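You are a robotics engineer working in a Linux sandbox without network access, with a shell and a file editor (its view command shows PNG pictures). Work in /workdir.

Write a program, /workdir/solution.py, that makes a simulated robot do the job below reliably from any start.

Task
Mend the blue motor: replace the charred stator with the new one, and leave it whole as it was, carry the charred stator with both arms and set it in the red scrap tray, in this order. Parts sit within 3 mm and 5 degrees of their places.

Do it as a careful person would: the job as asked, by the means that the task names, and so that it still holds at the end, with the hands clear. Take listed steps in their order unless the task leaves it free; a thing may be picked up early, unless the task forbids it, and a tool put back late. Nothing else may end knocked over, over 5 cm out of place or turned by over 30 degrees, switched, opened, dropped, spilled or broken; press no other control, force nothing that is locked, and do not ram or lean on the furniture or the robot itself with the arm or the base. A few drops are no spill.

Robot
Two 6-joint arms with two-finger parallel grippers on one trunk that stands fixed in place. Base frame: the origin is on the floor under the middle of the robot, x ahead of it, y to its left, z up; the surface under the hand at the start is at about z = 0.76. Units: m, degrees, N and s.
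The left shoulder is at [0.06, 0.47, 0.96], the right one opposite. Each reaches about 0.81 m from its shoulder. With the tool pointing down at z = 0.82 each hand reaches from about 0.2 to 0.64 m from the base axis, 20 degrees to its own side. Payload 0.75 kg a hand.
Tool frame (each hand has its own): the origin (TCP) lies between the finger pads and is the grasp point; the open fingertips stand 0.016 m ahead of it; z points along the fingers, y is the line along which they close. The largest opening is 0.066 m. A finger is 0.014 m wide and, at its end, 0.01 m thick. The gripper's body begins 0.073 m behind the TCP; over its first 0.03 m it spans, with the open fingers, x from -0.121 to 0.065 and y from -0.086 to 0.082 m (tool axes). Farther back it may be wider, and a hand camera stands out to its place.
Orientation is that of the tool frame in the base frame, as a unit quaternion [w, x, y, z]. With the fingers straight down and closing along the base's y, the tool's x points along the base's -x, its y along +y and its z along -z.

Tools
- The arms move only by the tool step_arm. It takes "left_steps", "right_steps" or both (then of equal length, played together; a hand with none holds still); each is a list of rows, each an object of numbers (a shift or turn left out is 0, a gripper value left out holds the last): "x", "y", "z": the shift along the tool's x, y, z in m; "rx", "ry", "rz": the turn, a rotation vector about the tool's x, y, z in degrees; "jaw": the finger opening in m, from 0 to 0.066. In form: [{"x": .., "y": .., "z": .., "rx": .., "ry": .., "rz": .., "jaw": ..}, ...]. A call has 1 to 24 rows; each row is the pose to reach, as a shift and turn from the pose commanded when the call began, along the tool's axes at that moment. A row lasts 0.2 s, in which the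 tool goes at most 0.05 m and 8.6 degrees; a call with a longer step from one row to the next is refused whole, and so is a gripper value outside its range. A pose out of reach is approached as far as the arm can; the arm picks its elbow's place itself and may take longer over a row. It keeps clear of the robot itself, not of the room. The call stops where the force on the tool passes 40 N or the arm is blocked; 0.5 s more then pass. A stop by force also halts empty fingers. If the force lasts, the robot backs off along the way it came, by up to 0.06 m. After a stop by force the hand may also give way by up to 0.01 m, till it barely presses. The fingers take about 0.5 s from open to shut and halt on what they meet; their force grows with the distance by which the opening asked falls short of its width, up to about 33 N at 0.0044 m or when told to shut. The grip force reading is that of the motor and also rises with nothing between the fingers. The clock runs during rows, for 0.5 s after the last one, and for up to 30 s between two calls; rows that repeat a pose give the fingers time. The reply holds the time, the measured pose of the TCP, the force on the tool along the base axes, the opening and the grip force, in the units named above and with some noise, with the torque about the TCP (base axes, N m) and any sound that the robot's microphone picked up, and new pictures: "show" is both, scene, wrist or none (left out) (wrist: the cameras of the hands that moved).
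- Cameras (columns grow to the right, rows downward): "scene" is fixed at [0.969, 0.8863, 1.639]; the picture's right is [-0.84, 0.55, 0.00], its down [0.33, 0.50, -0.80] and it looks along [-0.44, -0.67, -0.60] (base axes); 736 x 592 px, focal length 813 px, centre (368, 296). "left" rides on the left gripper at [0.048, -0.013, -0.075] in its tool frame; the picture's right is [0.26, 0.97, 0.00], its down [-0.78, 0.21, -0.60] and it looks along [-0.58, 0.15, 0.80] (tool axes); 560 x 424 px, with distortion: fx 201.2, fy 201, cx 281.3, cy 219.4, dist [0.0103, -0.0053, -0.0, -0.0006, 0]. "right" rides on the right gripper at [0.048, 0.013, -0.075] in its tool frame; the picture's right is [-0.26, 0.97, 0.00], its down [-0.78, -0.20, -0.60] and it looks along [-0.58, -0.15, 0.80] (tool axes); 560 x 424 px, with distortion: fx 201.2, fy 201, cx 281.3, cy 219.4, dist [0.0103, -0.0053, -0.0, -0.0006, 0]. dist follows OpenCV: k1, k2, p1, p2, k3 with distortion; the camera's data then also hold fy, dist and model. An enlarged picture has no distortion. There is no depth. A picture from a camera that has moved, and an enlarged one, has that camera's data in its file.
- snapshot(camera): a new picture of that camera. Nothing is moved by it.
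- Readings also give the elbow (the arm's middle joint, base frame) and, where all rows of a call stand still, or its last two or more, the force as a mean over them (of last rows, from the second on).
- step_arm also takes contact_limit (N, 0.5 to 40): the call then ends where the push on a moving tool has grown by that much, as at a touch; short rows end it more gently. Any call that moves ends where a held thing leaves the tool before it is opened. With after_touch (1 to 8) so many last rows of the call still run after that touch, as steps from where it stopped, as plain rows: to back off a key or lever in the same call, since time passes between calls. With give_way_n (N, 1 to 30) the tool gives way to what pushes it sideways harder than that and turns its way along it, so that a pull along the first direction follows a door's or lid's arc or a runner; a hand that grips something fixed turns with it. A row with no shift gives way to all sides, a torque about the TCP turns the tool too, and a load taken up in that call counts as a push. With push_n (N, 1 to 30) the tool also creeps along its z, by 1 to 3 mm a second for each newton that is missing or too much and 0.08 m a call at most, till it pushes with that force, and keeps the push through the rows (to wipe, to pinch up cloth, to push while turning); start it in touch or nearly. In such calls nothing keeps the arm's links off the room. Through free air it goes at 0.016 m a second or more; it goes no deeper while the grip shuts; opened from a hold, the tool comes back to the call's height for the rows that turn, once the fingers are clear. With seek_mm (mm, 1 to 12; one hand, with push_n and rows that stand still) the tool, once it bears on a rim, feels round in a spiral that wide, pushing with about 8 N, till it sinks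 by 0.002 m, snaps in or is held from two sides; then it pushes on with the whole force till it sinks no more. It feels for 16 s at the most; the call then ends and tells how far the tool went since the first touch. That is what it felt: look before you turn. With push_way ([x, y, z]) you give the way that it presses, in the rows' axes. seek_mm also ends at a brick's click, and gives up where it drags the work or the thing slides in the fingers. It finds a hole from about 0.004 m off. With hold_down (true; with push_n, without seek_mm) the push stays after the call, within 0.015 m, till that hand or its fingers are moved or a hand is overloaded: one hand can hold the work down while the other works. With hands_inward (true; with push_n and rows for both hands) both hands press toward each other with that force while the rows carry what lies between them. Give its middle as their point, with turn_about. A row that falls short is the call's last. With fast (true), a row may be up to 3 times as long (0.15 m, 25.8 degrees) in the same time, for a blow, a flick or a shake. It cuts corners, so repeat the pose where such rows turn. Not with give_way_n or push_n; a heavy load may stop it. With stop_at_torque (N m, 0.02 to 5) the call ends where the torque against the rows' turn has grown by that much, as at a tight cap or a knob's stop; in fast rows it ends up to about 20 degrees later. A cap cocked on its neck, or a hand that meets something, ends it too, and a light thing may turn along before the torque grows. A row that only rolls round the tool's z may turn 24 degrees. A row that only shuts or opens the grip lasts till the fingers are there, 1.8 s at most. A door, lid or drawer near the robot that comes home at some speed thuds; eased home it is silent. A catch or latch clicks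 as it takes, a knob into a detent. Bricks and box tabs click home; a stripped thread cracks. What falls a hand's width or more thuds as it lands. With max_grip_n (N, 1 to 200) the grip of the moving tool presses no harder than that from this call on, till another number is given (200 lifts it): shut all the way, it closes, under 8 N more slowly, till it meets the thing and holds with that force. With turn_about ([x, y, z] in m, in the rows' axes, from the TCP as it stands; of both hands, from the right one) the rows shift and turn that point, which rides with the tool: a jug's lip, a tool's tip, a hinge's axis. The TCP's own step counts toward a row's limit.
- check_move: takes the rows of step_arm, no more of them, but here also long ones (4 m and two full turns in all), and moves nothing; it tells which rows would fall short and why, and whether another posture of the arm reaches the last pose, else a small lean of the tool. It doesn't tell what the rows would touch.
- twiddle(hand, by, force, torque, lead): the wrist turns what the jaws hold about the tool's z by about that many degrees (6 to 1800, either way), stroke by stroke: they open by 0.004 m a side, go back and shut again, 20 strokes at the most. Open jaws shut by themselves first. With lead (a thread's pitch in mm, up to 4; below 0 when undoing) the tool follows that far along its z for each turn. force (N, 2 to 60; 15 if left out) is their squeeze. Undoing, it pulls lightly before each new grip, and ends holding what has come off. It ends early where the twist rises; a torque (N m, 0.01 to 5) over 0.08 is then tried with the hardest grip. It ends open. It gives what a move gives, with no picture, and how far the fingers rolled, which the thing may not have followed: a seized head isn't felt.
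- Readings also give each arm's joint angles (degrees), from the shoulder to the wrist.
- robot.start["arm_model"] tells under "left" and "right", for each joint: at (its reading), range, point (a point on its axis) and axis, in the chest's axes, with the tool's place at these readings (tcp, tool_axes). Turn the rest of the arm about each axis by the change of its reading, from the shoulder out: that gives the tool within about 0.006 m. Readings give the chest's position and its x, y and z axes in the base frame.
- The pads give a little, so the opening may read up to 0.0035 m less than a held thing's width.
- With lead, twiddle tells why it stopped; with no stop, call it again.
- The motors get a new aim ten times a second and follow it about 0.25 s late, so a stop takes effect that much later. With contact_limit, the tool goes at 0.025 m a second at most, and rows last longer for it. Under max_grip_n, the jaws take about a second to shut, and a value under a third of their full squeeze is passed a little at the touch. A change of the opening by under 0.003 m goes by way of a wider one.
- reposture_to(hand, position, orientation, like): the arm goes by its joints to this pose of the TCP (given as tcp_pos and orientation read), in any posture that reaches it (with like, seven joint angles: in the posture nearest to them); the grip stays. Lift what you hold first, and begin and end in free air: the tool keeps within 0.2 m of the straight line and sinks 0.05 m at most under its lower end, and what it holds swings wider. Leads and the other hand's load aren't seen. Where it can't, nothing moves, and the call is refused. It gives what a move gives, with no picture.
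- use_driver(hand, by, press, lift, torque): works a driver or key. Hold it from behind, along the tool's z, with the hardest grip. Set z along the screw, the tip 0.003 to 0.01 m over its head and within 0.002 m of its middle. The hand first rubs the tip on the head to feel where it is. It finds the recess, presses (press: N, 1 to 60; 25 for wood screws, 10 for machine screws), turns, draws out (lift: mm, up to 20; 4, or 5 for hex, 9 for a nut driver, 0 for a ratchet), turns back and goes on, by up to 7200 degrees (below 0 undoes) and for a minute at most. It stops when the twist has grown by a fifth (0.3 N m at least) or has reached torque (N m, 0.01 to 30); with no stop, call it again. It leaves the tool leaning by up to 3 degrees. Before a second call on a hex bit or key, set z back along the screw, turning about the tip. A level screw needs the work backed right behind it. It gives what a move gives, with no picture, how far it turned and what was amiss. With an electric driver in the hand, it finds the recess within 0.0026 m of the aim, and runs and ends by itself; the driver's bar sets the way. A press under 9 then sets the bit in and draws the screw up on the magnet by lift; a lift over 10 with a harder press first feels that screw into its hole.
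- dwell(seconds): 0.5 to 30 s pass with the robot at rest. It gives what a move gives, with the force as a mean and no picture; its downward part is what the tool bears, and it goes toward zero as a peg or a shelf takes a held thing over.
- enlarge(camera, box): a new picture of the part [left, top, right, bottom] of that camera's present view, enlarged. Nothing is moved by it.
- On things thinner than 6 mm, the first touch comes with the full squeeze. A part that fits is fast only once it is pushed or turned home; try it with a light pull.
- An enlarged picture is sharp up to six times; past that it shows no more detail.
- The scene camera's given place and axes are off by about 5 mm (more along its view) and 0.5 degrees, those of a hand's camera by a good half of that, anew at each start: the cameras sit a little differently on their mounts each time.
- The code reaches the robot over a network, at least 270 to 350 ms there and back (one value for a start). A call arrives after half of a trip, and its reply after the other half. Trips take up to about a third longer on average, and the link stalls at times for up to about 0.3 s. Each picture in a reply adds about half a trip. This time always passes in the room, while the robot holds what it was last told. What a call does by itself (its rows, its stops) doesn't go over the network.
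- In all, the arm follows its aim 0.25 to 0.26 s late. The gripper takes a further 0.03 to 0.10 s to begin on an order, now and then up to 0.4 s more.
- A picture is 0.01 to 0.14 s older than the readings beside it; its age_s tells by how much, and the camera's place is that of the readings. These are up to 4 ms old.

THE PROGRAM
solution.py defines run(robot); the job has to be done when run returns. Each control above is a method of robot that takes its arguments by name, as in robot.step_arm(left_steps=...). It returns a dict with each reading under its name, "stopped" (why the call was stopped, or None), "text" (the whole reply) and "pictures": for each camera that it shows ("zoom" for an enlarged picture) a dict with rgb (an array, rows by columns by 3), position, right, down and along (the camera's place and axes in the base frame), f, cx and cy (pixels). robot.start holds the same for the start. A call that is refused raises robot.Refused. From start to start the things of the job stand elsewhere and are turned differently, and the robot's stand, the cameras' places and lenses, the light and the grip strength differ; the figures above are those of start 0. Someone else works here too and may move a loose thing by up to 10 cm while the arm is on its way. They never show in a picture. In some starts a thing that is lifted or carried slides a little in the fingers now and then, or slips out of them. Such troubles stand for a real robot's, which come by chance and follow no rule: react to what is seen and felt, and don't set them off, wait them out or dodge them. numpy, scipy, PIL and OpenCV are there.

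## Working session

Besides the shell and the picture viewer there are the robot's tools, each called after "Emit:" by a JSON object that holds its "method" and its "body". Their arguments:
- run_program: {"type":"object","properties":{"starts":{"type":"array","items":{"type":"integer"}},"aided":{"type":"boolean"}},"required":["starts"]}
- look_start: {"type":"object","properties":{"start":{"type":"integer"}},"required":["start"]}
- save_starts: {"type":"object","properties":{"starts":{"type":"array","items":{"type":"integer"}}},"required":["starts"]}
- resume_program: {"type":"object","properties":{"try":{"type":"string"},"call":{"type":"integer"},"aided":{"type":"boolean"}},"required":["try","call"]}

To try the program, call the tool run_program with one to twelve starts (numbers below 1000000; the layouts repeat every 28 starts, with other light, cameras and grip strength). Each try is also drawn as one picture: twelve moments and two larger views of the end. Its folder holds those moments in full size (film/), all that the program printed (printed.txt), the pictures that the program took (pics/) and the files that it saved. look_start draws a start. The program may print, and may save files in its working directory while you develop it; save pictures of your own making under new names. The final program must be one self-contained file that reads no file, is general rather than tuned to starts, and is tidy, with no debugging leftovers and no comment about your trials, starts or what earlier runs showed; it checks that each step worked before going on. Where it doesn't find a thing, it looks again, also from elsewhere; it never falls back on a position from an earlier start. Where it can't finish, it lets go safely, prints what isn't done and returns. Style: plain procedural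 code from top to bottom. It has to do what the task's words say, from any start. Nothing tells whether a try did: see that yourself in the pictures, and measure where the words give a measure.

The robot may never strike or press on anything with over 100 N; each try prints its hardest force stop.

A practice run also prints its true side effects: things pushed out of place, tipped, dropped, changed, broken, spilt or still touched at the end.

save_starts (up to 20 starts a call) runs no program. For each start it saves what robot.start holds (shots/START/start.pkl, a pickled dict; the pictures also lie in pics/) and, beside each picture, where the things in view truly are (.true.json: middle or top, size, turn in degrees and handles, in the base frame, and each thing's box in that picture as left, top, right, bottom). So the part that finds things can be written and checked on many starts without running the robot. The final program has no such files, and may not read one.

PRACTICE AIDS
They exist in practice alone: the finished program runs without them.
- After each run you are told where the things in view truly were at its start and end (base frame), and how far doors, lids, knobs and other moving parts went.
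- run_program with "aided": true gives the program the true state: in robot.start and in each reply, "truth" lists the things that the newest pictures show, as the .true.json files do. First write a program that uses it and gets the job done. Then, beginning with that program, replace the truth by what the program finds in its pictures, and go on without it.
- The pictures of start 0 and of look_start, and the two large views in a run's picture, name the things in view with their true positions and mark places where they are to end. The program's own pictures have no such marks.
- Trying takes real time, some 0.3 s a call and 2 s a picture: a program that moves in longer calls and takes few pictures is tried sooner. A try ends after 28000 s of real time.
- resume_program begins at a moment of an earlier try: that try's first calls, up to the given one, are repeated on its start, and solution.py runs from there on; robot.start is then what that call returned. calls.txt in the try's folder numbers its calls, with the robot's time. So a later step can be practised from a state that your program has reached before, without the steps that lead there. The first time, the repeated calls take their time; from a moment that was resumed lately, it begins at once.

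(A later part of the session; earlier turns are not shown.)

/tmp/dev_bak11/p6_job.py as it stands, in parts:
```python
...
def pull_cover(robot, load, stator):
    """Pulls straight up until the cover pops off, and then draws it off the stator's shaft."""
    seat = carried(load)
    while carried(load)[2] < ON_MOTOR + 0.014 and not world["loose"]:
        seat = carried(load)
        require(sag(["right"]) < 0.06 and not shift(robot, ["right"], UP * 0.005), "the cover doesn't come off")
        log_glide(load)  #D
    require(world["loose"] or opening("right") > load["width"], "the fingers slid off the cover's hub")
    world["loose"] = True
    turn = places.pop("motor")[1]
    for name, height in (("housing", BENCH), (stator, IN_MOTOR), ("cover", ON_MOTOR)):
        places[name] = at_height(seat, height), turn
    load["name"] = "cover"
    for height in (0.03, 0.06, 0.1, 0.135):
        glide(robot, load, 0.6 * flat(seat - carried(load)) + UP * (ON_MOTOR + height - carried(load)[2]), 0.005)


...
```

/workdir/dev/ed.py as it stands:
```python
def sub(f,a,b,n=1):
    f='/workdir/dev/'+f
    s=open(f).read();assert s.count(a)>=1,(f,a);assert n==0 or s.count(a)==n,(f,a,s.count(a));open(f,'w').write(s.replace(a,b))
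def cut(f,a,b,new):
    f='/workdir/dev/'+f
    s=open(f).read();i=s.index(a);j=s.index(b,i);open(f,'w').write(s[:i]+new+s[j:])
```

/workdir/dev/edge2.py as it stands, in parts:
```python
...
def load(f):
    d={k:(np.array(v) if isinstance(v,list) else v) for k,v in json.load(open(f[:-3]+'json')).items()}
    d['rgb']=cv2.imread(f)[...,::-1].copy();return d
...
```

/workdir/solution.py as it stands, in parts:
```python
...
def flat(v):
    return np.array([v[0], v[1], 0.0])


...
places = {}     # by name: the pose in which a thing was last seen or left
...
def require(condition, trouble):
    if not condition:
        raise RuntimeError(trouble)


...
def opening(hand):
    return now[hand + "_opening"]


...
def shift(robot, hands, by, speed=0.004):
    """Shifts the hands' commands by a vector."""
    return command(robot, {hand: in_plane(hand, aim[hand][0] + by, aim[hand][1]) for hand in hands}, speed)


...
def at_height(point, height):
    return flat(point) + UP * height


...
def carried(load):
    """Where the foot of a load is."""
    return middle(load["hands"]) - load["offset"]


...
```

```bash
cd /workdir; cat dev/p6_job.py; cat dev/final.sh
```

```text
# ---------------------------------------------------------------- the job
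# Each step looks first and returns True if its work is done; else it works, and is called again to check.


def spot(name, height=BENCH):
    """A working place. Both arms can lift a stator only close to the bench's edge, midway between them."""
    ahead, left = dict(motor=([0.05, 0.045, 0.035], [-0.15, -0.135, -0.125]),
                       rest=([0.165, 0.15, 0.14], [-0.005, 0.012, 0.022]),
                       cover=([0.11, 0.11, 0.11], [-0.38, -0.37, -0.36]),
                       aside=([0.04, 0.035, 0.025], [0.085, 0.105, 0.115]),
                       waiting=([0.035, 0.03, 0.025], [-0.02, -0.02, -0.035]),
                       back=([0.195, 0.19, 0.18], [-0.005, -0.02, -0.065]),
                       tray=([0.07, 0.06, 0.045], [0.185, 0.175, 0.15]))[name]
    edge, edges = world["edge"], [0.388, 0.438, 0.488]
    return np.array([edge + np.interp(edge, edges, ahead), np.interp(edge, edges, left), height])


def footing(point):
    """The height at which a stator's foot stands at a place."""
    for name, reach, height in (("housing", 0.05, IN_MOTOR), ("rest", 0.03, ON_REST), ("tray", 0.08, IN_TRAY)):
        if name in places and gap(point, places[name][0]) < reach:
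            return height
    return BENCH


def find_stator(robot, name):
    if name == "new stator" and "rest" not in places:
        return find(robot, name, ON_REST)
    stator = find(robot, name, footing(places[name][0]))
    return stator if abs(stator[0][2] - footing(stator[0])) < 0.002 else find(robot, name, footing(stator[0]))


def slack():
    """A dragged thing moves by jerks, so each round of a step accepts it a little farther from its place."""
    return 0.002 * world["round"]


def get_bearings(robot):
    """Ties the scene camera to the hands by the new stator, which all three see, and finds the bench's edge."""
    before = find_stator(robot, "new stator")
    seen = near_shaft(robot, "new stator", {hand: (HIGH_GRIP, False) for hand in BOTH}, [0.05])
    stand_by(robot)
    stator = find_stator(robot, "new stator")
    require(gap(stator[0], before[0]) < 0.004, "the new stator has moved")
    view = scene_view(robot, stator[0] + UP * 0.04)
    shown = fit(view, STATOR, stator, doubt(view, stator, 0.02, 0.015, 0.2, 0))[0][0]
    foot = at_height((seen["left"][0] + seen["right"][0]) / 2, ON_REST)
    require(np.linalg.norm(foot - shown) < 0.06, "the cameras disagree about the new stator")
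    world["offset"] = world["offset"] + foot - shown
    places["new stator"] = foot, stator[1]
    world["edge"] = bench_edge(scene_view(robot))
    print("offset", world["offset"], "edge", world["edge"], [seen[h][0] for h in BOTH])  #D
    return True


def clear_tray(robot):
    """Drags the tray left of the place where the charred stator is set aside."""
    tray = find(robot, "tray", BENCH)
    least = spot("aside")[1] + 0.18 + 0.1 * abs(np.sin(np.radians(wrap(yaw_of(tray), 90))))
    if tray[0][1] > least - 0.006 - slack():
        return True
    drag_tray(robot, np.array([0, least + 0.006 - tray[0][1], 0]))


def push_rest_back(robot):
    """Drags the new stator, on its rest, behind the places where the motor and the charred stator will stand."""
    stator = find_stator(robot, "new stator")
    if gap(stator[0], spot("rest")) < 0.009 + slack():
        return True
    grip_shaft(robot, "new stator", {"left": (LOW_GRIP, False)})
    homes.setdefault("rest", stator)
    slide(robot, "left", flat(spot("rest") - stator[0]))
    leave_shaft(robot, ["left"])
    places["new stator"] = spot("rest", ON_REST), stator[1]


def pull_cover(robot, load, stator):
    """Pops the cover off, and then draws it off the stator's shaft, easing off where it catches.

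    The pull is brisk, or the fingers would creep off the hub. It leans outward, as a pulling arm gives way inward.
    """
    hand, seat = "right", carried(load)
    start, away, load["turn"] = aim[hand][0], outward(hand, seat), true_tool(hand)[1]
    for strain, speed in ((0.017, 0.004), (0.058, 0.025), (0.072, 0.025)):
        if world["loose"]:
            break
        stopped = shift(robot, [hand], (strain - sag([hand])) * (UP + 0.4 * away), speed)
        log_glide(load)  #D
        if stopped or opening(hand) < load["width"]:
            break
        world["loose"] |= carried(load)[2] > ON_MOTOR + 0.014
    require(world["loose"], "the cover doesn't come off")
    load["name"], turn = "cover", places.pop("motor")[1]
    for name, height in (("housing", BENCH), (stator, IN_MOTOR), ("cover", ON_MOTOR)):
        places[name] = at_height(seat, height), turn
    shift(robot, [hand], 0.7 * flat(start - aim[hand][0]), 0.006)
    log_glide(load)  #D
    for _ in range(10):
        if carried(load)[2] > ON_MOTOR + 0.12:
            break
        rise = -0.025 if sag([hand]) > 0.048 else 0.03
        glide(robot, load, 0.6 * flat(seat + 0.003 * away - carried(load)) + UP * rise, 0.005)


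def park_cover(robot, load):
    hoist(robot, load, ON_MOTOR + 0.13)
    carry(robot, load, spot("cover", ON_MOTOR + 0.135), 0.01, 0.3, 0.01)
    glide(robot, load, spot("cover", BENCH + 0.04) - carried(load), 0.01)
    lower(robot, load, spot("cover"))
    leave_cover(robot)


def rescue_cover(robot):
    """Picks the cover up from where it has fallen, levels it and lays it aside."""
    cover, pitch = places["cover"], hub_pitch(places["cover"])
    print("rescue", pitch)  #D
    load = take_cover(robot, "cover", pitch, bearing("right", cover[0]))
    glide(robot, load, 0.04 * unit(cover[1][:, 2] + UP))
    hoist(robot, load, ON_MOTOR + 0.12)
    load["turn"] = facing("right", carried(load), pitch)[1]
    glide(robot, load, UP * 0.02)
    hoist(robot, load, ON_MOTOR + 0.135)
    load["turn"] = facing("right", spot("cover"), pitch)[1]
    park_cover(robot, load)


def join_up(stator):
    """From here on the cover, the housing and the stator between them are one thing."""
    places["motor"] = places.pop("cover")
    world["holes"] = yaw_of(places.pop("housing"))
    del places[stator]


def find_cover(robot, stator):
    """The loose cover's pose, or None if it is on the housing, round that stator."""
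    if "cover" in places:
        cover = find(robot, "cover", BENCH)
        if not lies_firm(cover) or gap(cover[0], places["housing"][0]) > 0.03:
            return cover
        join_up(stator)


def open_motor(robot):
    """Drags the motor between the arms, pulls its cover off and lays that aside."""
    cover = find_cover(robot, "charred stator")
    if cover and lies_firm(cover) and gap(cover[0], spot("cover")) < 0.07:
        find(robot, "housing", BENCH)
        return True
    if cover:
        return rescue_cover(robot)
    motor = find(robot, "motor", ON_MOTOR)
    target = spot("motor", ON_MOTOR) + 0.5 * flat(places["new stator"][0] - spot("rest")) + [0.002, 0.005, 0]
    pitch = max(easy_pitch("right", motor[0] + UP * 0.05), easy_pitch("right", target + UP * 0.19))
    load = take_cover(robot, "motor", max(pitch, 10 if world["round"] % 2 else 22), bearing("right", target))
    homes.setdefault("motor", places["motor"])
    relax(robot, ["right"])
    slide(robot, "right", flat(target - carried(load)))
    mark("pop")  #D
    pull_cover(robot, load, "charred stator")
    park_cover(robot, load)


def shift_charred(robot, target, upper, clearance):
    """Carries the charred stator with both hands from where it was just found to a place."""
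    load = take_stator(robot, "charred stator", upper)
    mark("gripped")  #D
    hoist(robot, load, clearance)
    carry(robot, load, at_height(target, clearance))
    lower(robot, load, target)
    leave_shaft(robot, BOTH)


def take_out_charred(robot):
    stator = find_stator(robot, "charred stator")
    if gap(stator[0], spot("aside")) < 0.02:
        return True
    shift_charred(robot, spot("aside"), "right", 0.82)


def feel_for_seat(robot, load):
    """Moves a stator that stands lightly on the rim of its seat round in a small circle, until it drops in."""
    rim, offset = carried(load)[2], np.zeros(3)
    for angle in range(0, 405, 45):
        shift(robot, BOTH, 0.008 * about_z(angle)[:, 0] - offset)
        log_glide(load)  #D
        offset = 0.008 * about_z(angle)[:, 0]
        if carried(load)[2] < rim - 0.0035:
            break
    shift(robot, BOTH, -0.6 * offset)
    return carried(load)[2] < rim - 0.003


def draw_near(robot, load):
    """Drags the rest, by the stator on it, as near as the housing and the charred stator allow."""
    start = carried(load)
    points = [start + [x, y, 0] for x in np.arange(-0.04, 0, 0.002) for y in (0, -0.005, 0.005, -0.01, 0.01)]
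    target = next((point for point in points if gap(point, places["housing"][0]) > 0.163
                   and gap(point, places["charred stator"][0]) > 0.142), start)
    print("draw near", start, target)  #D
    for _ in range(4):
        if carried(load)[0] < target[0] + 0.004:
            break
        glide(robot, load, 0.7 * flat(target - carried(load)) + UP * (0.024 - sag(BOTH)))


def put_in_new(robot):
    """Sets the new stator on its seat at the bottom of the housing."""
    seat = at_height(find(robot, "housing", BENCH)[0], IN_MOTOR)
    stator = find_stator(robot, "new stator")
    if is_seated("new stator"):
        return True
    load = take_stator(robot, "new stator", "left")
    homes.setdefault("rest", stator)
    mark("gripped")  #D
    if "rest" not in places:
        draw_near(robot, load)
        places["rest"] = at_height(carried(load), BENCH), stator[1]
    clearance = 0.824 if gap(stator[0], seat) > 0.01 else 0.78
    hoist(robot, load, clearance)
    carry(robot, load, at_height(seat, clearance))
    mark("over")  #D
    for _ in range(2):
        if lower(robot, load, seat, 0.012, -0.011) < 0.0035 or not feel_for_seat(robot, load):
            break
    lower(robot, load, carried(load) - UP * 0.002, press=0.002)
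    leave_shaft(robot, BOTH)


def seat_pose(view, stator):
    """The pose in which a hand's picture shows the new stator's seat: along the stator, turned like the housing."""
    stator = upright(stator[0], yaw_of(places["housing"]))
    stator = fit(view, SEATED, stator, doubt(view, stator, 0.003, 0.003, 0.3, 1))[0]
    holes, clear = turn_by_holes(view, HOUSING, (on_axis(stator, BENCH - IN_MOTOR), stator[1]))
    print("holes", holes, clear); tr(NEW, BOT)  #D
    require(clear > 1.5, "the housing's holes don't show")
    return stator[0], stator[1] @ about_z(holes)


def twist_to_holes(view, stator):
    """How far the new stator has to turn for its leads to lie to the housing's holes as the old one's did."""
    leads, clear = turn_by_leads(view, seat_pose(view, stator))
    print("twist", -leads, clear)  #D
    require(clear > 0.7, "the stator's leads don't show")
    return np.clip(-leads, -60, 60)


def turn_new(robot):
    """Turns the new stator on its seat, by its shaft."""
    find(robot, "housing", BENCH)
    hand, stator = "right", find_stator(robot, "new stator")
    pitch, yaw = easy_pitch(hand, stator[0] + UP * 0.14, 0), bearing(hand, stator[0])
    stator = hover_over(robot, "new stator", [0.22], pitch, yaw)
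    for _ in range(4):
        settle(robot, {hand: (stator[0] + UP * (0.19 + wider() / 2), pointing(yaw, pitch + 6))}, 0.02, 0.012, OPEN)
        stator = sight(robot, hand, "new stator", stator)
        twist = twist_to_holes(hand_view(robot, hand), stator)
        if abs(twist) < 2:
            return True
        turn = pointing(yaw - twist / 2, pitch)
        settle(robot, {hand: (on_axis(stator, 0.16), turn)}, 0.004, jaw=0.04)
        settle(robot, {hand: (on_axis(stator, 0.132) - 0.002 * turn[:, 0], turn)})
        jaws(robot, [hand], 0)
        require(holds_shaft(hand), "the fingers missed the shaft")
        point, turn = true_tool(hand)
        for _ in range(2):
            move(robot, {hand: (point, about_z(twist) @ turn)})
        jaws(robot, [hand], 0.04)


def watch_motor(robot):
    """Posts the left hand to look across at the open motor; tells the seat's pose as it sees it, and as it is."""
    hand, seat = "left", (places["new stator"][0], places["housing"][1])
    point = on_axis(seat, 0.26 + wider() / 2) - 0.24 * outward(hand, seat[0])
    pose = facing(hand, point, max(easy_pitch(hand, point), 22))
    travel(robot, hand, pose)
    settle(robot, {hand: pose}, 0.02, 0.02, OPEN)
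    stator = sight(robot, hand, "new stator", seat, True)
    return seat_pose(hand_view(robot, hand), stator), seat


def line_up_cover(robot, load, target, turn):
    """Levels the held cover, turns it like the housing and brings its hub over the shaft."""
    for _ in range(4):
        foot, watch = carried(load), load["watch"]
        view = replaced(hand_view(robot, "left"), *watch) if watch else scene_view(robot, foot + UP * 0.02)
        cover, merit = locate(view, "cover", (foot, turn), 3, held=True)
        world["by hand"] = bool(watch) == (merit > 0.58)       # if this camera fails, the other one is next
        require(merit > 0.58, "the cover isn't seen in the hand")
        load["offset"] = middle(load["hands"]) - at_height(on_axis(cover, 0.038), cover[0][2])
        log_found("cover", cover); print("   hub", carried(load))  #D
        twist = yaw_of(cover) - heading(turn[:, 0])
        if gap(carried(load), target) < 0.002 and lean_of(cover) < 1.5 and abs(twist) < 1.7:
            return
        load["turn"] = upright(foot, heading(turn[:, 0]))[1] @ cover[1].T @ true_tool("right")[1]
        glide(robot, load, flat(target - carried(load)))


def thread_cover(robot, load, target, turn):
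    """Lowers the cover down the shaft to just over a place; tells whether it got there without catching."""
    line_up_cover(robot, load, target, turn)
    return all(lower(robot, load, target + UP * height, stride, press, True) < 0.003
               for height, stride, press in ((0.086, 0.02, 0.002), (0.068, 0.006, 0.002), (0.022, 0.016, 0.008)))


def put_cover_on(robot):
    """Sets the cover on, hole over hole, and presses it until it snaps home.

    If it catches, it tries lines nearer to the camera and farther from it: that is where a picture tells least.
    """
    hand, housing, cover = "right", find(robot, "housing", BENCH), places["cover"]
    target, twist = at_height(find_stator(robot, "new stator")[0], ON_MOTOR), wrap(yaw_of(housing) - yaw_of(cover), 120)
    pitch = max(easy_pitch(hand, cover[0] + UP * 0.05), easy_pitch(hand, target + UP * 0.19))
    watch = world["by hand"] and watch_motor(robot)
    load = take_cover(robot, "cover", pitch, bearing(hand, target) - twist)
    load["watch"] = watch
    mark("cover gripped")  #D
    hoist(robot, load, ON_MOTOR + 0.13)
    load["turn"], places["cover"] = about_z(twist) @ load["turn"], (carried(load), housing[1])
    carry(robot, load, target + UP * 0.13, 0.006, 0.3, 0.01)
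    glide(robot, load, flat(target - carried(load)) + UP * (target[2] + 0.125 - carried(load)[2]))
    mark("cover over")  #D
    ray = unit(flat((tool("left")[0] if watch else world["camera"]["position"]) - target))
    for line in target + np.outer([0, -0.0025, 0.0025, -0.0045, 0.0045], ray):
        if thread_cover(robot, load, line, housing[1]):
            line = line - 0.001 * outward(hand, target)     # a pressing arm stretches
            line_up_cover(robot, load, line, housing[1])
            lower(robot, load, line, 0.01, 0.016)
        print("left over", round(carried(load)[2] - ON_MOTOR, 3))  #D
        shift(robot, [hand], UP * (0.012 * world["loose"] - sag([hand])))
        if not world["loose"]:
            leave_cover(robot)
            return join_up("new stator")
        if not 0.025 < carried(load)[2] - ON_MOTOR < 0.066:
            hoist(robot, load, carried(load)[2] + 0.012)
    world["by hand"] = not watch or blocks_view(hand)
    park_cover(robot, load)


def close_motor(robot):
    """Puts the cover on. Where that goes wrong, lays it aside again and checks the stator before the next try."""
    cover = find_cover(robot, "new stator")
    if not cover:
        motor = find(robot, "motor", ON_MOTOR)
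        if not world["loose"] and abs(wrap(yaw_of(motor) - world["holes"], 120)) < 3.8 + 0.2 * world["round"]:
            return True
        pitch = max(easy_pitch("right", motor[0] + UP * 0.19), 16)
        load = take_cover(robot, "motor", pitch, bearing("right", motor[0]))
        pull_cover(robot, load, "new stator")
        park_cover(robot, load)
    elif lies_firm(cover):
        put_cover_on(robot)
    else:
        rescue_cover(robot)
    if "cover" in places:
        for step in (put_in_new, turn_new):
            see_through(robot, step)


def motor_home(robot):
    """Drags the motor back to where it stood, short of the place where the charred stator is to wait."""
    motor, (home, turn) = find(robot, "motor", ON_MOTOR), homes["motor"]
    away = flat(home - spot("waiting"))
    home = home + unit(away) * np.clip(0.19 - np.linalg.norm(away), 0, 0.025)
    twist = wrap(heading(turn[:, 0]) - yaw_of(motor))
    if gap(motor[0], home) < 0.01 + slack() and abs(twist) < 10:
        return True
    pitch = max(easy_pitch("right", point + UP * 0.05) for point in (home, motor[0]))
    take_cover(robot, "motor", pitch, bearing("right", motor[0]))
    relax(robot, ["right"])
    slide(robot, "right", flat(home - motor[0]), twist)
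    leave_cover(robot)
    places["motor"] = home, turn


def clear_rest(robot):
    """Drags the empty rest back from the place where the charred stator is to wait."""
    rest = find(robot, "rest", BENCH)
    room = np.linalg.norm(np.clip(abs((spot("waiting") - rest[0]) @ rest[1]) - 0.05, 0, 1)) - 0.067
    if room > 0.016 - slack() / 2:
        return True
    drag_empty_rest(robot, spot("back") - rest[0])


def make_way(robot):
    """Carries the charred stator out of the way of the tray."""
    stator = find_stator(robot, "charred stator")
    if gap(stator[0], spot("waiting")) < 0.014 + slack() / 2 and lean_of(stator) < 3:
        return True
    shift_charred(robot, spot("waiting"), "left", 0.79)


def fetch_tray(robot):
    """Drags the tray to where both arms reach into it."""
    tray = find(robot, "tray", BENCH)
    if gap(tray[0], spot("tray")) < 0.012 + slack():
        return True
    drag_tray(robot, spot("tray") - tray[0], -wrap(yaw_of(tray), 90) * 0.7)


def scrap_charred(robot):
    """Carries the charred stator with both arms and sets it in the tray."""
    tray, stator = find(robot, "tray", BENCH), find_stator(robot, "charred stator")
    if gap(stator[0], tray[0]) < 0.045 and lean_of(stator) < 3:
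        return True
    shift_charred(robot, at_height(tray[0], IN_TRAY) + tray[1] @ [0.02, -0.012, 0], "right", 0.815)


def tray_home(robot):
    tray = find(robot, "tray", BENCH)
    home = homes.get("tray", tray)
    twist = wrap(yaw_of(home) - yaw_of(tray), 90)
    if gap(tray[0], home[0]) < 0.02 + slack() and abs(twist) < 15:
        return True
    by = flat(home[0] - tray[0])
    drag_tray(robot, by, twist)
    places["charred stator"] = places["charred stator"][0] + by, places["charred stator"][1]


def rest_home(robot):
    rest, home = find(robot, "rest", BENCH), homes["rest"]
    if gap(rest[0], home[0]) < 0.022 + slack():
        return True
    drag_empty_rest(robot, flat(home[0] - rest[0]))


JOB = [(get_bearings, "finding the new stator"), (clear_tray, "making room beside the tray"),
       (push_rest_back, "making room beside the new stator"), (open_motor, "opening the motor"),
       (take_out_charred, "taking the charred stator out"), (put_in_new, "seating the new stator"),
       (turn_new, "turning the new stator to its place"), (close_motor, "closing the motor"),
       (motor_home, "putting the motor back"), (clear_rest, "making room in front of the stator rest"),
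       (make_way, "making way for the tray"), (fetch_tray, "fetching the tray"),
       (scrap_charred, "setting the charred stator in the tray"), (tray_home, "putting the tray back"),
       (rest_home, "putting the stator rest back")]


def let_go(robot):
    """Sets down what the hands still hold, opens them and draws them back."""
    load, world["load"] = world["load"], None
    if load and load["name"] == "cover" and opening("right") > load["width"] and "stuck" not in load:
        world["load"] = dict(load, stuck=True)
        park_cover(robot, load)
    elif load and any(opening(hand) > load["width"] for hand in load["hands"]):
        if "stuck" in load:
            load["turn"] = in_plane("right", *true_tool("right"))[1]
        seats = [places[name][0] for name in ("housing", "rest") if name in places]
        place = next((seat for seat in seats if gap(seat, carried(load)) < 0.035), carried(load))
        lower(robot, dict(load, width=-1), at_height(place, BENCH), 0.012)
    low = [hand for hand in BOTH if tool(hand)[0][2] < CRUISE - 0.04]
    if low:
        relax(robot, low)
        for hand in low:
            jaws(robot, [hand], min(opening(hand) + 0.02, OPEN))
        move(robot, {hand: (tool(hand)[0] + UP * 0.03 - 0.06 * tool(hand)[1][:, 2], true_tool(hand)[1])
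                     for hand in low}, 0.012)


def see_through(robot, step):
    """Repeats a step until it finds its work done; after a mishap it lets go and looks anew."""
    for number in range(8):
        world["round"] = number
        try:
            if world.pop("mishap", False):
                let_go(robot)
                slant.update(left=np.eye(3), right=np.eye(3))
            mark(step.__name__)  #D
            stand_by(robot)
            if step(robot):
                return True
        except (RuntimeError, robot.Refused) as trouble:
            print(f"Trouble: {trouble}")
            world["mishap"] = True
    return False


def run(robot):
    robot = begin(robot)  #D
    scene = robot.start["pictures"]["scene"]
    world.update(camera={key: scene[key] for key in ("position", "right", "down", "along", "f", "cx", "cy")},
                 corner=np.array(scene["rgb"].shape[1::-1]), offset=np.zeros(3), load=None, loose=False)
    world["by hand"] = blocks_view("right")
    note(robot.start)
    for hand in BOTH:
        slant[hand], aim[hand], fingers[hand] = np.eye(3), tool(hand), [(np.zeros(3), 0.75)]
        finger_offset(hand, prepare(robot.start["pictures"][hand]))
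    undone, halted = [], False
    for step, words in JOB:
        if halted or not see_through(robot, step):
            undone.append(words)
            halted = halted or step not in (turn_new, tray_home)
    try:
        let_go(robot)
        stand_by(robot)
    except (RuntimeError, robot.Refused) as trouble:
        undone.append(f"taking the hands clear ({trouble})")
    mark("end")  #D
    print(f"Not done: {', '.join(undone)}." if undone else "The motor is mended and the charred stator is in the tray.")
#!/bin/bash
# clean build: no debug lines
cd /workdir/dev; python3 - <<'P'
import glob,re
parts=[''.join(l for l in open(f) if not l.rstrip().endswith('#D')).strip('\n') for f in sorted(glob.glob('p[0-9]_*.py'))]
open('../solution.py','w').write('\n\n\n'.join(parts)+'\n')
P
python3 -m py_compile ../solution.py; python3 -m pyflakes ../solution.py 2>/dev/null; wc -l ../solution.py
```

```bash
cd /workdir; cat dev/p3_motion.py dev/p5_hands.py
```

```text
# ---------------------------------------------------------------- the robot

SHOULDER = {"left": np.array([0.06, 0.47, 0.96]), "right": np.array([0.06, -0.47, 0.96])}
BOTH = ("left", "right")
OPEN = 0.066
CRUISE = 1.02   # the height at which an empty hand clears every part
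now = {}        # the robot's newest readings
aim = {}        # by hand: the pose last commanded
fingers = {}    # by hand: the sightings of its own fingers in its camera, each an offset and a merit
slant = {}      # by hand: the rotation, in its own axes, from its orientation as read to its true one
places = {}     # by name: the pose in which a thing was last seen or left
homes = {}      # by name: the pose in which a thing stood before it was first touched
world = {}      # the bench's edge, the scene camera's data, the load, the step's round and the like


def require(condition, trouble):
    if not condition:
        raise RuntimeError(trouble)


def note(reply):
    """Keeps a reply's readings. The cover pops as it comes off, and snaps as it goes home."""
    now.update(reply)
    for sound in re.findall("pop|snap", " ".join(re.findall("heard:.*", reply["text"]))):
        world["loose"] = sound == "pop"
    log_reply(reply)  #D
    return reply


def tool(hand):
    w, x, y, z = now[hand + "_orientation"]
    return np.array(now[hand + "_tcp_pos"]), Rotation.from_quat([x, y, z, w]).as_matrix()


def true_tool(hand):
    return tool(hand)[0], tool(hand)[1] @ slant[hand]


def opening(hand):
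    return now[hand + "_opening"]


def middle(hands):
    return np.mean([tool(hand)[0] for hand in hands], 0)


def sag(hands):
    """How far the hands hang under their commands: the more they bear, the farther."""
    return np.mean([aim[hand][0][2] - tool(hand)[0][2] for hand in hands])


def pointing(yaw, pitch):
    """Fingers pitched forward from straight down, toward the heading yaw, closing level."""
    return about_z(yaw) @ spin([0, -np.radians(pitch), 0]) @ np.diag([-1.0, 1.0, -1.0])


def outward(hand, point):
    return unit(flat(point - SHOULDER[hand]))


def bearing(hand, point):
    return heading(point - SHOULDER[hand])


def facing(hand, point, pitch):
    """A hand's pose at a point, pitched in its arm's plane."""
    return point, pointing(bearing(hand, point), pitch)


def arm_shape(hand, pose):
    """How far the wrist is from the shoulder, and how much it is bent down, for a hand's pose."""
    wrist = pose[0] - 0.2 * pose[1][:, 2] - SHOULDER[hand]
    span = np.linalg.norm(wrist)
    forearm = 90 + np.degrees(np.arcsin(wrist[2] / span) - np.arccos(min(span / 0.606, 1)))
    return span, forearm - angle_between(pose[1][:, 2], -UP)


def easy_pitch(hand, point, least=5):
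    """The steepest pitch with which the arm reaches a point without stretching out, short of a straight wrist."""
    for pitch in range(least, 62):
        span, bend = arm_shape(hand, facing(hand, point, pitch))
        if span < 0.555 or bend < 13:
            break
    return pitch


def grip_pitch(hand, point, level):
    """The pitch for gripping a shaft at a point: nearly level, the wrist clearly bent up, or else clearly bent down."""
    pitches, bend = (range(76, 85, 2), -8) if level else (range(2, 63, 3), 10.5)
    bends = np.array([arm_shape(hand, facing(hand, at_height(point, 0.89), pitch))[1] for pitch in pitches])
    return np.interp(-bend, -bends, pitches)


def wrist_angles(hand, pose):
    """Pitch (below zero), lean out of the arm's plane, and roll of a hand's pose."""
    return Rotation.from_matrix(facing(hand, pose[0], 0)[1].T @ pose[1]).as_euler("YXZ", degrees=True)


def wrist_pose(hand, point, angles):
    return point, facing(hand, point, 0)[1] @ Rotation.from_euler("YXZ", angles, degrees=True).as_matrix()


def in_plane(hand, point, turn):
    """A hand pitched well forward is yawed into its arm's plane: a nearly straight wrist can't lean out of it."""
    yaw = wrap(bearing(hand, point) - heading(turn[:, 2]))
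    return point, about_z(yaw) @ turn if turn[2, 2] > -0.87 and abs(yaw) < 14 else turn


def command(robot, targets, speed, jaw=None, **options):
    """Sends the hands together to commanded poses, at so many m a row; tells why they stopped short."""
    ends, count = {}, 1
    for hand, target in targets.items():
        ends[hand] = a, b = wrist_angles(hand, aim[hand]), wrist_angles(hand, target)
        turn = np.linalg.norm(b - a) + 1.2 * angle_between(outward(hand, target[0]), outward(hand, aim[hand][0]))
        count = int(np.ceil(max(count, np.linalg.norm(target[0] - aim[hand][0]) / speed, turn / 6.3)))
    steps, paths = {}, {}
    for hand, (a, b) in ends.items():
        start, way = aim[hand][0], targets[hand][0] - aim[hand][0]
        paths[hand] = [wrist_pose(hand, start + part * way, a + part * (b - a))
                       for part in np.arange(min(count, 24) + 1) / count]
        steps[hand + "_steps"] = rows = []
        for pose in paths[hand][1:]:
            by, turn = compose(inverse(aim[hand]), pose)
            rows.append(dict(zip(("x", "y", "z", "rx", "ry", "rz"),
                                 np.r_[by, Rotation.from_matrix(turn).as_rotvec(degrees=True)].tolist())))
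        if jaw is not None:
            rows[0]["jaw"] = jaw
    reply = note(robot.step_arm(**steps, **options))
    short = re.search(r"(\w+) hand out of reach.*?row (\d+)", reply["text"])
    for hand, path in paths.items():
        aim[hand] = tool(hand) if reply["stopped"] else path[int(short[2]) - (short[1] == hand) if short else -1]
    if reply["stopped"] or short or count <= 24:
        return reply["stopped"] or (short and short[0])
    return command(robot, targets, speed, **options)


def move(robot, goals, speed=0.025, **options):
    """Takes the hands to true poses, allowing for how they trail their commands."""
    targets = {}
    for hand, (point, turn) in goals.items():
        here, present = true_tool(hand)
        targets[hand] = in_plane(hand, aim[hand][0] + point - here, turn @ present.T @ aim[hand][1])
    return command(robot, targets, speed, **options)


def settle(robot, goals, tolerance=0.002, speed=0.012, jaw=None):
    """Takes the hands through free air to true poses, and makes up for what they fall short."""
    for _ in range(5):
        move(robot, goals, speed, jaw=jaw)
        require(not now["stopped"], f"a hand met something ({now['stopped']})")
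        jaw, miss = None, max(np.linalg.norm(tool(hand)[0] - goals[hand][0]) for hand in goals)
        if miss < tolerance:
            return
    require(miss < tolerance + 0.007, "a hand doesn't get to its place")


def shift(robot, hands, by, speed=0.004):
    """Shifts the hands' commands by a vector."""
    return command(robot, {hand: in_plane(hand, aim[hand][0] + by, aim[hand][1]) for hand in hands}, speed)


def jaws(robot, hands, width):
    """Opens or shuts the fingers. A stop by force halts them, so the order is then given again."""
    for _ in range(3):
        command(robot, {hand: aim[hand] for hand in hands}, 1, width)
        if not now["stopped"]:
            break


def relax(robot, hands):
    """Takes the strain out of the arms, so that the hands neither push nor pull."""
    command(robot, {hand: in_plane(hand, tool(hand)[0] + UP * 0.005, tool(hand)[1]) for hand in hands}, 0.01)


def travel(robot, hand, pose):
    """Takes an empty hand up, and then across to a place over a pose."""
    point, turn = true_tool(hand)
    if point[2] < CRUISE - 0.04:
        point = flat(point) + UP * CRUISE
        pitch = angle_between(turn[:, 2], -UP)
        if pitch < easy_pitch(hand, point):
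            turn = spin(turn[:, 1] * np.radians(pitch - easy_pitch(hand, point))) @ turn
        move(robot, {hand: (point, turn)}, 0.02)
        require(tool(hand)[0][2] > CRUISE - 0.06, "a hand doesn't come up")
    point, turn = in_plane(hand, flat(pose[0]) + UP * max(pose[0][2], CRUISE), pose[1] @ slant[hand].T)
    like = list(now[hand + "_joint angles"][:4]) + [0, float(arm_shape(hand, (point, turn))[1]), 0]
    try:
        note(robot.reposture_to(hand=hand, position=point.tolist(), like=like,
                                orientation=np.roll(Rotation.from_matrix(turn).as_quat(), 1).tolist()))
        aim[hand] = tool(hand) if now["stopped"] else (point, turn)
    except robot.Refused:
        print("   REFUSED reposture")  #D
        command(robot, {hand: (point, turn)}, 0.02)
        require(np.linalg.norm(tool(hand)[0] - point) < 0.04, "a hand doesn't get to its place")
    require(not now["stopped"], f"a hand met something ({now['stopped']})")


def blocks_view(hand):
    """Whether the scene camera looks at the bench over an arm's shoulder."""
    x, y, _ = world["camera"]["position"] - SHOULDER[hand]
    return x < 0.35 and y * np.sign(SHOULDER[hand][1]) > -0.6


def stand_by(robot):
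    """Takes both hands to their own sides, clear of the things and of the scene camera's view."""
    for hand in sorted(BOTH, key=lambda hand: -tool(hand)[0][2]):
        ahead, out = (0.2, 0.28) if blocks_view(hand) else (0.28, -0.1175)
        pose = facing(hand, SHOULDER[hand] + [ahead, out * np.sign(SHOULDER[hand][1]), 0.09], 10)
        if np.linalg.norm(tool(hand)[0] - pose[0]) > 0.04:
            travel(robot, hand, pose)
# ---------------------------------------------------------------- gripping and dragging

HIGH_GRIP, LOW_GRIP = 0.127, 0.086      # where the hands hold a stator's shaft, over its foot


def shaft_pose(hand, stator, height, level, back=0.0):
    """A hand's pose for gripping a shaft from the side, or that far back from it."""
    point = on_axis(stator, height) + back * (0.4 * UP - outward(hand, stator[0]))
    turn = facing(hand, point, grip_pitch(hand, point, level))[1]
    return point - 0.002 * turn[:, 0], turn


def wider():
    """How much farther off a step's first look is taken in this round, so that a new try has a new view."""
    return 0.02 * (world["round"] % 3)


def holds_shaft(hand):
    """The shaft is 0.015 thick; it keeps the fingers farther apart where it leans."""
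    return 0.012 < opening(hand) < 0.024


def near_shaft(robot, name, grips, backs):
    """Brings the hands close to a stator; tells where each sees it. grips: by hand, (height, level)."""
    seen = {hand: places[name] for hand in grips}
    for hand in grips:
        travel(robot, hand, shaft_pose(hand, seen[hand], *grips[hand], 0.13 + wider()))
    for back in [0.12 + wider()] + backs:
        settle(robot, {hand: shaft_pose(hand, seen[hand], *grips[hand], back) for hand in grips}, 0.02, 0.02, 0.04)
        seen = {hand: sight(robot, hand, name, seen[hand], back > 0.1) for hand in grips}
    return seen


def grip_shaft(robot, name, grips):
    """Grips a stator's shaft where the hands see it; they also tell if it stands on something unforeseen."""
    seen = near_shaft(robot, name, grips, [0.05, 0.02])
    foot = np.mean([pose[0] for pose in seen.values()], 0)
    if abs(foot[2] - places[name][0][2]) > 0.014:
        print("   ADOPT", foot, places[name][0])  #D
        places[name] = foot, places[name][1]
    settle(robot, {hand: shaft_pose(hand, seen[hand], *grips[hand]) for hand in grips}, 0.0025)
    for hand in grips: rep(hand, "at shaft", shaft_pose(hand, seen[hand], *grips[hand])[0])  #D
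    jaws(robot, grips, 0)
    require(all(holds_shaft(hand) for hand in grips), "the fingers missed the shaft")


def leave_shaft(robot, hands):
    relax(robot, hands)
    jaws(robot, hands, 0.04)
    world["load"] = None
    move(robot, {hand: (tool(hand)[0] + UP * 0.035 - 0.07 * outward(hand, tool(hand)[0]), true_tool(hand)[1])
                 for hand in hands}, 0.012)


def touch_down(robot, hand, point, press=0.008):
    """Lowers a hand over a point until it bears on what is under it."""
    for _ in range(10):
        before = tool(hand)[0]
        shift(robot, [hand], 0.8 * flat(point - before) - UP * 0.006)
        rep(hand, "down")  #D
        if tool(hand)[0][2] > before[2] - 0.002 and sag([hand]) < -press:
            return
    require(False, "the fingers find nothing to bear on")


def lies_firm(cover):
    """Whether the cover lies level, on the bench or on the housing."""
    return lean_of(cover) < 3 and min(abs(cover[0][2] - BENCH), abs(cover[0][2] - ON_MOTOR)) < 0.003


def hover_over(robot, name, heights, pitch, yaw):
    """Brings the right hand down on a round part, by these heights over its foot; tells where it sees the part.

    Pitch and yaw are the hand's to the part's own axis. At a leaning part it comes in along its fingers.
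    """
    hand, seen = "right", places[name]
    for height in heights:
        first = height == heights[0]
        height += wider() * first
        if lean_of(seen) > 3:
            turn = swing(UP, seen[1][:, 2]) @ pointing(yaw, pitch)
            pose = on_axis(seen, 0.04) - (height - 0.04) * turn[:, 2], turn
        else:
            point = on_axis(seen, height)
            pose = point, pointing(yaw, pitch)
            if first:
                pose = facing(hand, point, max(pitch, easy_pitch(hand, point, 0)))
        if first:
            travel(robot, hand, pose)
        settle(robot, {hand: pose}, 0.02, 0.02, OPEN)
        seen = sight(robot, hand, name, seen, first)
    return seen


def hub_pitch(cover):
    """The least pitch to a leaning cover's axis with which the right arm gets to its hub and can lift it."""
    for pitch in range(5, 70, 5):
        turn = swing(UP, cover[1][:, 2]) @ facing("right", cover[0], pitch)[1]
        points = on_axis(cover, 0.045) + [-0.16 * turn[:, 2], 0.1 * UP]
        if all(arm_shape("right", (point, turn))[0] < 0.58 for point in points):
            break
    return pitch


def grip_hub(robot, name, pitch, yaw):
    """Grips the cover's hub with the right hand, as deep as its dome allows, across the nearest of its twelve flats."""
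    hand, firm = "right", lies_firm(places[name])
    if firm:
        yaw += wrap(yaw_of(places[name]) + 15 + 10 * (world["round"] // 3) - yaw, 30)
    seen = hover_over(robot, name, (0.2, 0.14, 0.075), pitch, yaw)
    turn = swing(UP, seen[1][:, 2]) @ pointing(yaw, pitch)
    point = on_axis(seen, 0.036) - 0.011 * turn[:, 2] - 0.0034 * turn[:, 0]
    settle(robot, {hand: (point + 0.006 * seen[1][:, 2], turn)}, jaw=0.056)
    if firm:
        touch_down(robot, hand, point, 0.005)
    else:
        settle(robot, {hand: (point, turn)}, 0.0025, 0.004)
    jaws(robot, [hand], 0)
    rep(hand, "hub", now["right_gripper_force"])  #D
    require(0.04 < opening(hand) < 0.05, "the fingers missed the cover's hub")


def slide(robot, hand, by, twist=0.0, tolerance=0.0035):
    """Drags what a hand holds over the bench, and then takes the sideways strain out of the arm."""
    goal, turn = tool(hand)[0] + by, about_z(twist) @ true_tool(hand)[1]
    for gain in (1.0, 0.7, 0.7, 0.8, 1.0, 1.0, 1.0):
        miss = flat(goal - tool(hand)[0])
        if np.linalg.norm(miss) < tolerance or miss @ by < 0:
            break
        stopped = move(robot, {hand: (tool(hand)[0] + gain * miss, turn)}, 0.004)
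        rep(hand, "slide", goal)  #D
        if stopped:
            break
    shift(robot, [hand], flat(tool(hand)[0] - aim[hand][0]), 0.01)


def drag_tray(robot, by, twist=0.0):
    """Pinches the tray's left wall, where the pull passes through its middle, and drags it."""
    hand, tray, ahead = "left", places["tray"], np.clip(0.1 * by[0] / (by[1] + 1e-9), -0.03, 0.06)

    def pinch_pose(height, back=0.0):
        turn = about_z(wrap(yaw_of(tray), 90))
        return tray[0] + turn @ [ahead - back, 0.0985 - back / 4, height], turn @ pointing(0, 24)

    travel(robot, hand, pinch_pose(0.2, 0.13))
    for height, back in ((0.2, 0.13), (0.11, 0.05)):
        settle(robot, {hand: pinch_pose(height, back)}, 0.02, 0.02, 0.034)
        tray = sight(robot, hand, "tray", tray, height == 0.2)
    homes.setdefault("tray", places["tray"])
    settle(robot, {hand: pinch_pose(0.065)}, 0.003, 0.02)
    settle(robot, {hand: pinch_pose(0.031)}, 0.003, 0.008)
    jaws(robot, [hand], 0)
    rep(hand, "tray")  #D
    require(0.0012 < opening(hand) < 0.007, "the fingers missed the tray's wall")
    lever = flat(tool(hand)[0] - tray[0])
    slide(robot, hand, by + about_z(twist) @ lever - lever, twist, 0.006)
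    jaws(robot, [hand], 0.02)
    places["tray"] = upright(places["tray"][0] + by, yaw_of(places["tray"]) + twist)


def drag_empty_rest(robot, by):
    """Sets the shut fingertips in the rest's hole and drags it."""
    rest = places["rest"]
    hand = min(BOTH, key=lambda hand: max(gap(point, SHOULDER[hand]) for point in (rest[0], rest[0] + by)))
    pitch = max(easy_pitch(hand, point + UP * 0.04) for point in (rest[0], rest[0] + by))
    for height, back in ((0.16, 0.09), (0.09, 0.03)):
        point = rest[0] + UP * height - back * outward(hand, rest[0])
        pose = facing(hand, point, min(pitch, grip_pitch(hand, point, False)))
        if height == 0.16:
            travel(robot, hand, pose)
        settle(robot, {hand: pose}, 0.02, 0.02, OPEN)
        rest = sight(robot, hand, "rest", rest, height == 0.16)
    turn = facing(hand, rest[0], pitch)[1]
    point = rest[0] + UP * 0.03 - 0.012 * turn[:, 2] - 0.0034 * turn[:, 0]
    settle(robot, {hand: (point + UP * 0.012, turn)}, 0.003, jaw=0.0)
    touch_down(robot, hand, point, 0.002)
    shift(robot, [hand], UP * (0.006 - sag([hand])))
    slide(robot, hand, by, 0, 0.008)
    places["rest"] = upright(places["rest"][0] + by, yaw_of(places["rest"]))


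# ---------------------------------------------------------------- carrying
# A load is a dict: its name, its hands, the upper one of them, their offset from its foot and the least opening that
# holds it; for a stator the hands' wrist angles and how far apart they are, for the cover the hand's turn.

def carried(load):
    """Where the foot of a load is."""
    return middle(load["hands"]) - load["offset"]


def stretch(load):
    """How far out the arms that hold a load are, taken together."""
    return sum(gap(carried(load), SHOULDER[hand]) for hand in load["hands"])


def apart():
    """How much higher the left hand is than the right one."""
    return tool("left")[0][2] - tool("right")[0][2]


def even_out(robot, load):
    """Shares a stator's weight between the hands. Where one of them has slid up the shaft, the load hangs lower."""
    slid, uneven = apart() - load["apart"], sag(["left"]) - sag(["right"])
    if abs(slid) > 0.007:
        print("slid", slid)  #D
        load["apart"] += slid
        load["offset"][2] += abs(slid) / 2
    if abs(uneven) > 0.01 and not now["stopped"]:
        print("uneven", round(uneven, 3))  #D
        command(robot, {hand: (aim[hand][0] + UP * uneven * share, aim[hand][1])
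                        for hand, share in zip(BOTH, (-0.5, 0.5))}, 0.004)


def regrip(robot, load, hand, holder, before):
    """A hand that has lost the shaft takes it again, beside the one that still holds it."""
    jaws(robot, [hand], 0.04)
    shift(robot, [holder], UP * (0.03 - sag([holder])), 0.006)
    point = tool(holder)[0] + before[hand] - before[holder]
    grip = at_height(point, min(point[2], tool(holder)[0][2] + 0.037))
    back = 0.03 * (0.4 * UP * (hand == load["upper"]) - outward(hand, grip))
    for place, tolerance in ((grip + back, 0.02), (grip, 0.003)):
        settle(robot, {hand: wrist_pose(hand, place, load[hand])}, tolerance, 0.008, 0.04)
    jaws(robot, [hand], 0)
    rep(hand, "regrip")  #D
    require(holds_shaft(hand), "the fingers missed the shaft")
    load["offset"] += (tool(hand)[0] - point) / 2
    load["apart"] = apart()
    shift(robot, [hand], UP * (0.03 - sag([hand])), 0.006)


def glide(robot, load, by, speed=0.003):
    """Shifts a load. A cover keeps its turn; round a shaft the hands follow their arms."""
    goals, before = {}, {hand: tool(hand)[0] for hand in load["hands"]}
    for hand, point in before.items():
        if "turn" not in load and np.linalg.norm(by[:2]) > 0.015:
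            level = hand != load["upper"]
            load[hand][0] += grip_pitch(hand, point, level) - grip_pitch(hand, point + by, level)
        goals[hand] = (point + by, load["turn"]) if "turn" in load else wrist_pose(hand, point + by, load[hand])
    stopped = move(robot, goals, speed)
    log_glide(load)  #D
    holders = [hand for hand in goals if opening(hand) > load["width"]]
    places[load["name"]] = upright(carried(load), yaw_of(places[load["name"]]))
    require(holders, f"the {load['name']} slipped out of the fingers")
    require("out of reach" not in str(stopped), f"the arms don't reach that far with the {load['name']}")
    for hand in set(goals) - set(holders):
        regrip(robot, load, hand, holders[0], before)
        stopped = None
    if "apart" in load:
        even_out(robot, load)
    return stopped


def take_stator(robot, name, upper):
    """Grips a stator's shaft with both hands, one over the other, and stands it upright if it leans."""
    stator = places[name]
    if gap(stator[0], SHOULDER[upper]) > 0.765:
        upper = min(BOTH, key=lambda hand: gap(stator[0], SHOULDER[hand]))
    grips = {upper: (HIGH_GRIP, False), "left" if upper == "right" else "right": (LOW_GRIP, True)}
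    grip_shaft(robot, name, grips)
    stator = confirm(robot, name, BOTH)
    if lean_of(stator) > 2:
        move(robot, {hand: (tool(hand)[0] - flat(stator[1][:, 2]) * (grips[hand][0] - 0.028), true_tool(hand)[1])
                     for hand in BOTH}, 0.003)
    foot = at_height(on_axis(stator, 0.028), stator[0][2])
    world["load"] = dict({hand: wrist_angles(hand, true_tool(hand)) for hand in BOTH},
                         name=name, hands=BOTH, upper=upper, offset=middle(BOTH) - foot, width=0.011, apart=apart())
    return world["load"]


def take_cover(robot, name, pitch, yaw):
    grip_hub(robot, name, pitch, yaw)
    offset = tool("right")[0] - confirm(robot, name, ["right"])[0] if lies_firm(places[name]) else UP * 0.047
    world["load"] = dict(name=name, hands=["right"], upper="right", offset=offset, width=0.038,
                         turn=true_tool("right")[1])
    return world["load"]


def leave_cover(robot):
    relax(robot, ["right"])
    jaws(robot, ["right"], 0.06)
    world["load"] = None


def hoist(robot, load, height):
    """Lifts by short steps. Far out the shoulders can't lift a stator, so the elbows do, on a slant away from them."""
    start, far = carried(load), stretch(load) > 1.29
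    for _ in range(16):
        foot = carried(load)
        if foot[2] > height - 0.003:
            return
        rise = min(height - foot[2] + 0.002, 0.048 - sag(load["hands"]), 0.022 if "turn" not in load else 0.05)
        drift = flat(start - foot) + outward(load["upper"], start) * 0.5 * far * (foot[2] + 0.012 - start[2])
        glide(robot, load, UP * rise + 0.7 * drift, 0.004)
    require(False, f"the {load['name']} doesn't come up")


def carry(robot, load, target, tolerance=0.003, stride=0.035, speed=0.003):
    """Takes a load level to a place. Far out it sinks if both arms fold, so the upper hand's arm keeps opening."""
    for _ in range(16):
        hoist(robot, load, target[2] - 0.004)
        miss, away = target - carried(load), outward(load["upper"], carried(load))
        distance = np.linalg.norm(miss[:2])
        if distance < tolerance:
            return
        by = flat(miss) * min(1, stride / distance)
        if stretch(load) > 1.36 and distance > 0.05 and gap(carried(load), SHOULDER[load["upper"]]) < 0.77:
            by += away * max(0, 0.003 - by @ away)
        glide(robot, load, by + UP * np.clip(miss[2], -0.004, 0.003), speed)
    require(distance < 0.01, f"the {load['name']} doesn't get to its place")


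def lower(robot, load, target, stride=0.025, press=0.006, stop=False):
    """Lowers a load over a place until it stands on something, or stops there; tells how far over it the foot is."""
    for _ in range(30):
        before = carried(load)
        if stop and before[2] < target[2] + 0.002:
            break
        step = np.clip(before[2] - target[2] - 0.003, 0.006, stride)
        if glide(robot, load, 0.7 * flat(target - before) - UP * step):
            break
        if carried(load)[2] > before[2] - 0.002 and sag(load["hands"]) < -press:
            break
    return carried(load)[2] - target[2]
```

```bash
cd /workdir; cp -r dev /tmp/dev_bak12; cat > /tmp/e.py <<'P'
from ed import *
sub('p6_job.py', """        places[name] = at_height(seat, height), turn
    shift(robot, [hand], 0.7""", """        places[name] = at_height(seat, height), turn
    require(opening(hand) > load["width"], "the cover slipped out of the fingers")
    shift(robot, [hand], 0.7""")
sub('p6_job.py', "flat(seat + 0.003 * away - carried(load))", "flat(seat - carried(load))")
P
cd dev; PYTHONPATH=. python3 /tmp/e.py; ./final.sh; cd ..; awk 'length>120' solution.py; grep -nE '#D|log_|rep\(|mark\(|show\(|TRUTH|truth' solution.py; grep -n "print" solution.py; grep -n "def pull_cover" -A28 solution.py; cp solution.py /tmp/solution_074.py
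```

```text
1667 ../solution.py
1643:            print(f"Trouble: {trouble}")
1667:    print(f"Not done: {', '.join(undone)}." if undone else "The motor is mended and the charred stator is in the tray.")
1265:def pull_cover(robot, load, stator):
1266-    """Pops the cover off, and then draws it off the stator's shaft, easing off where it catches.
1267-
1268-    The pull is brisk, or the fingers would creep off the hub. It leans outward, as a pulling arm gives way inward.
1269-    """
1270-    hand, seat = "right", carried(load)
1271-    start, away, load["turn"] = aim[hand][0], outward(hand, seat), true_tool(hand)[1]
1272-    for strain, speed in ((0.017, 0.004), (0.058, 0.025), (0.072, 0.025)):
1273-        if world["loose"]:
1274-            break
1275-        stopped = shift(robot, [hand], (strain - sag([hand])) * (UP + 0.4 * away), speed)
1276-        if stopped or opening(hand) < load["width"]:
1277-            break
1278-        world["loose"] |= carried(load)[2] > ON_MOTOR + 0.014
1279-    require(world["loose"], "the cover doesn't come off")
1280-    load["name"], turn = "cover", places.pop("motor")[1]
1281-    for name, height in (("housing", BENCH), (stator, IN_MOTOR), ("cover", ON_MOTOR)):
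1282-        places[name] = at_height(seat, height), turn
1283-    require(opening(hand) > load["width"], "the cover slipped out of the fingers")
1284-    shift(robot, [hand], 0.7 * flat(start - aim[hand][0]), 0.006)
1285-    for _ in range(10):
1286-        if carried(load)[2] > ON_MOTOR + 0.12:
1287-            break
1288-        rise = -0.025 if sag([hand]) > 0.048 else 0.03
1289-        glide(robot, load, 0.6 * flat(seat - carried(load)) + UP * rise, 0.005)
1290-
1291-
1292-def park_cover(robot, load):
1293-    hoist(robot, load, ON_MOTOR + 0.13)
```

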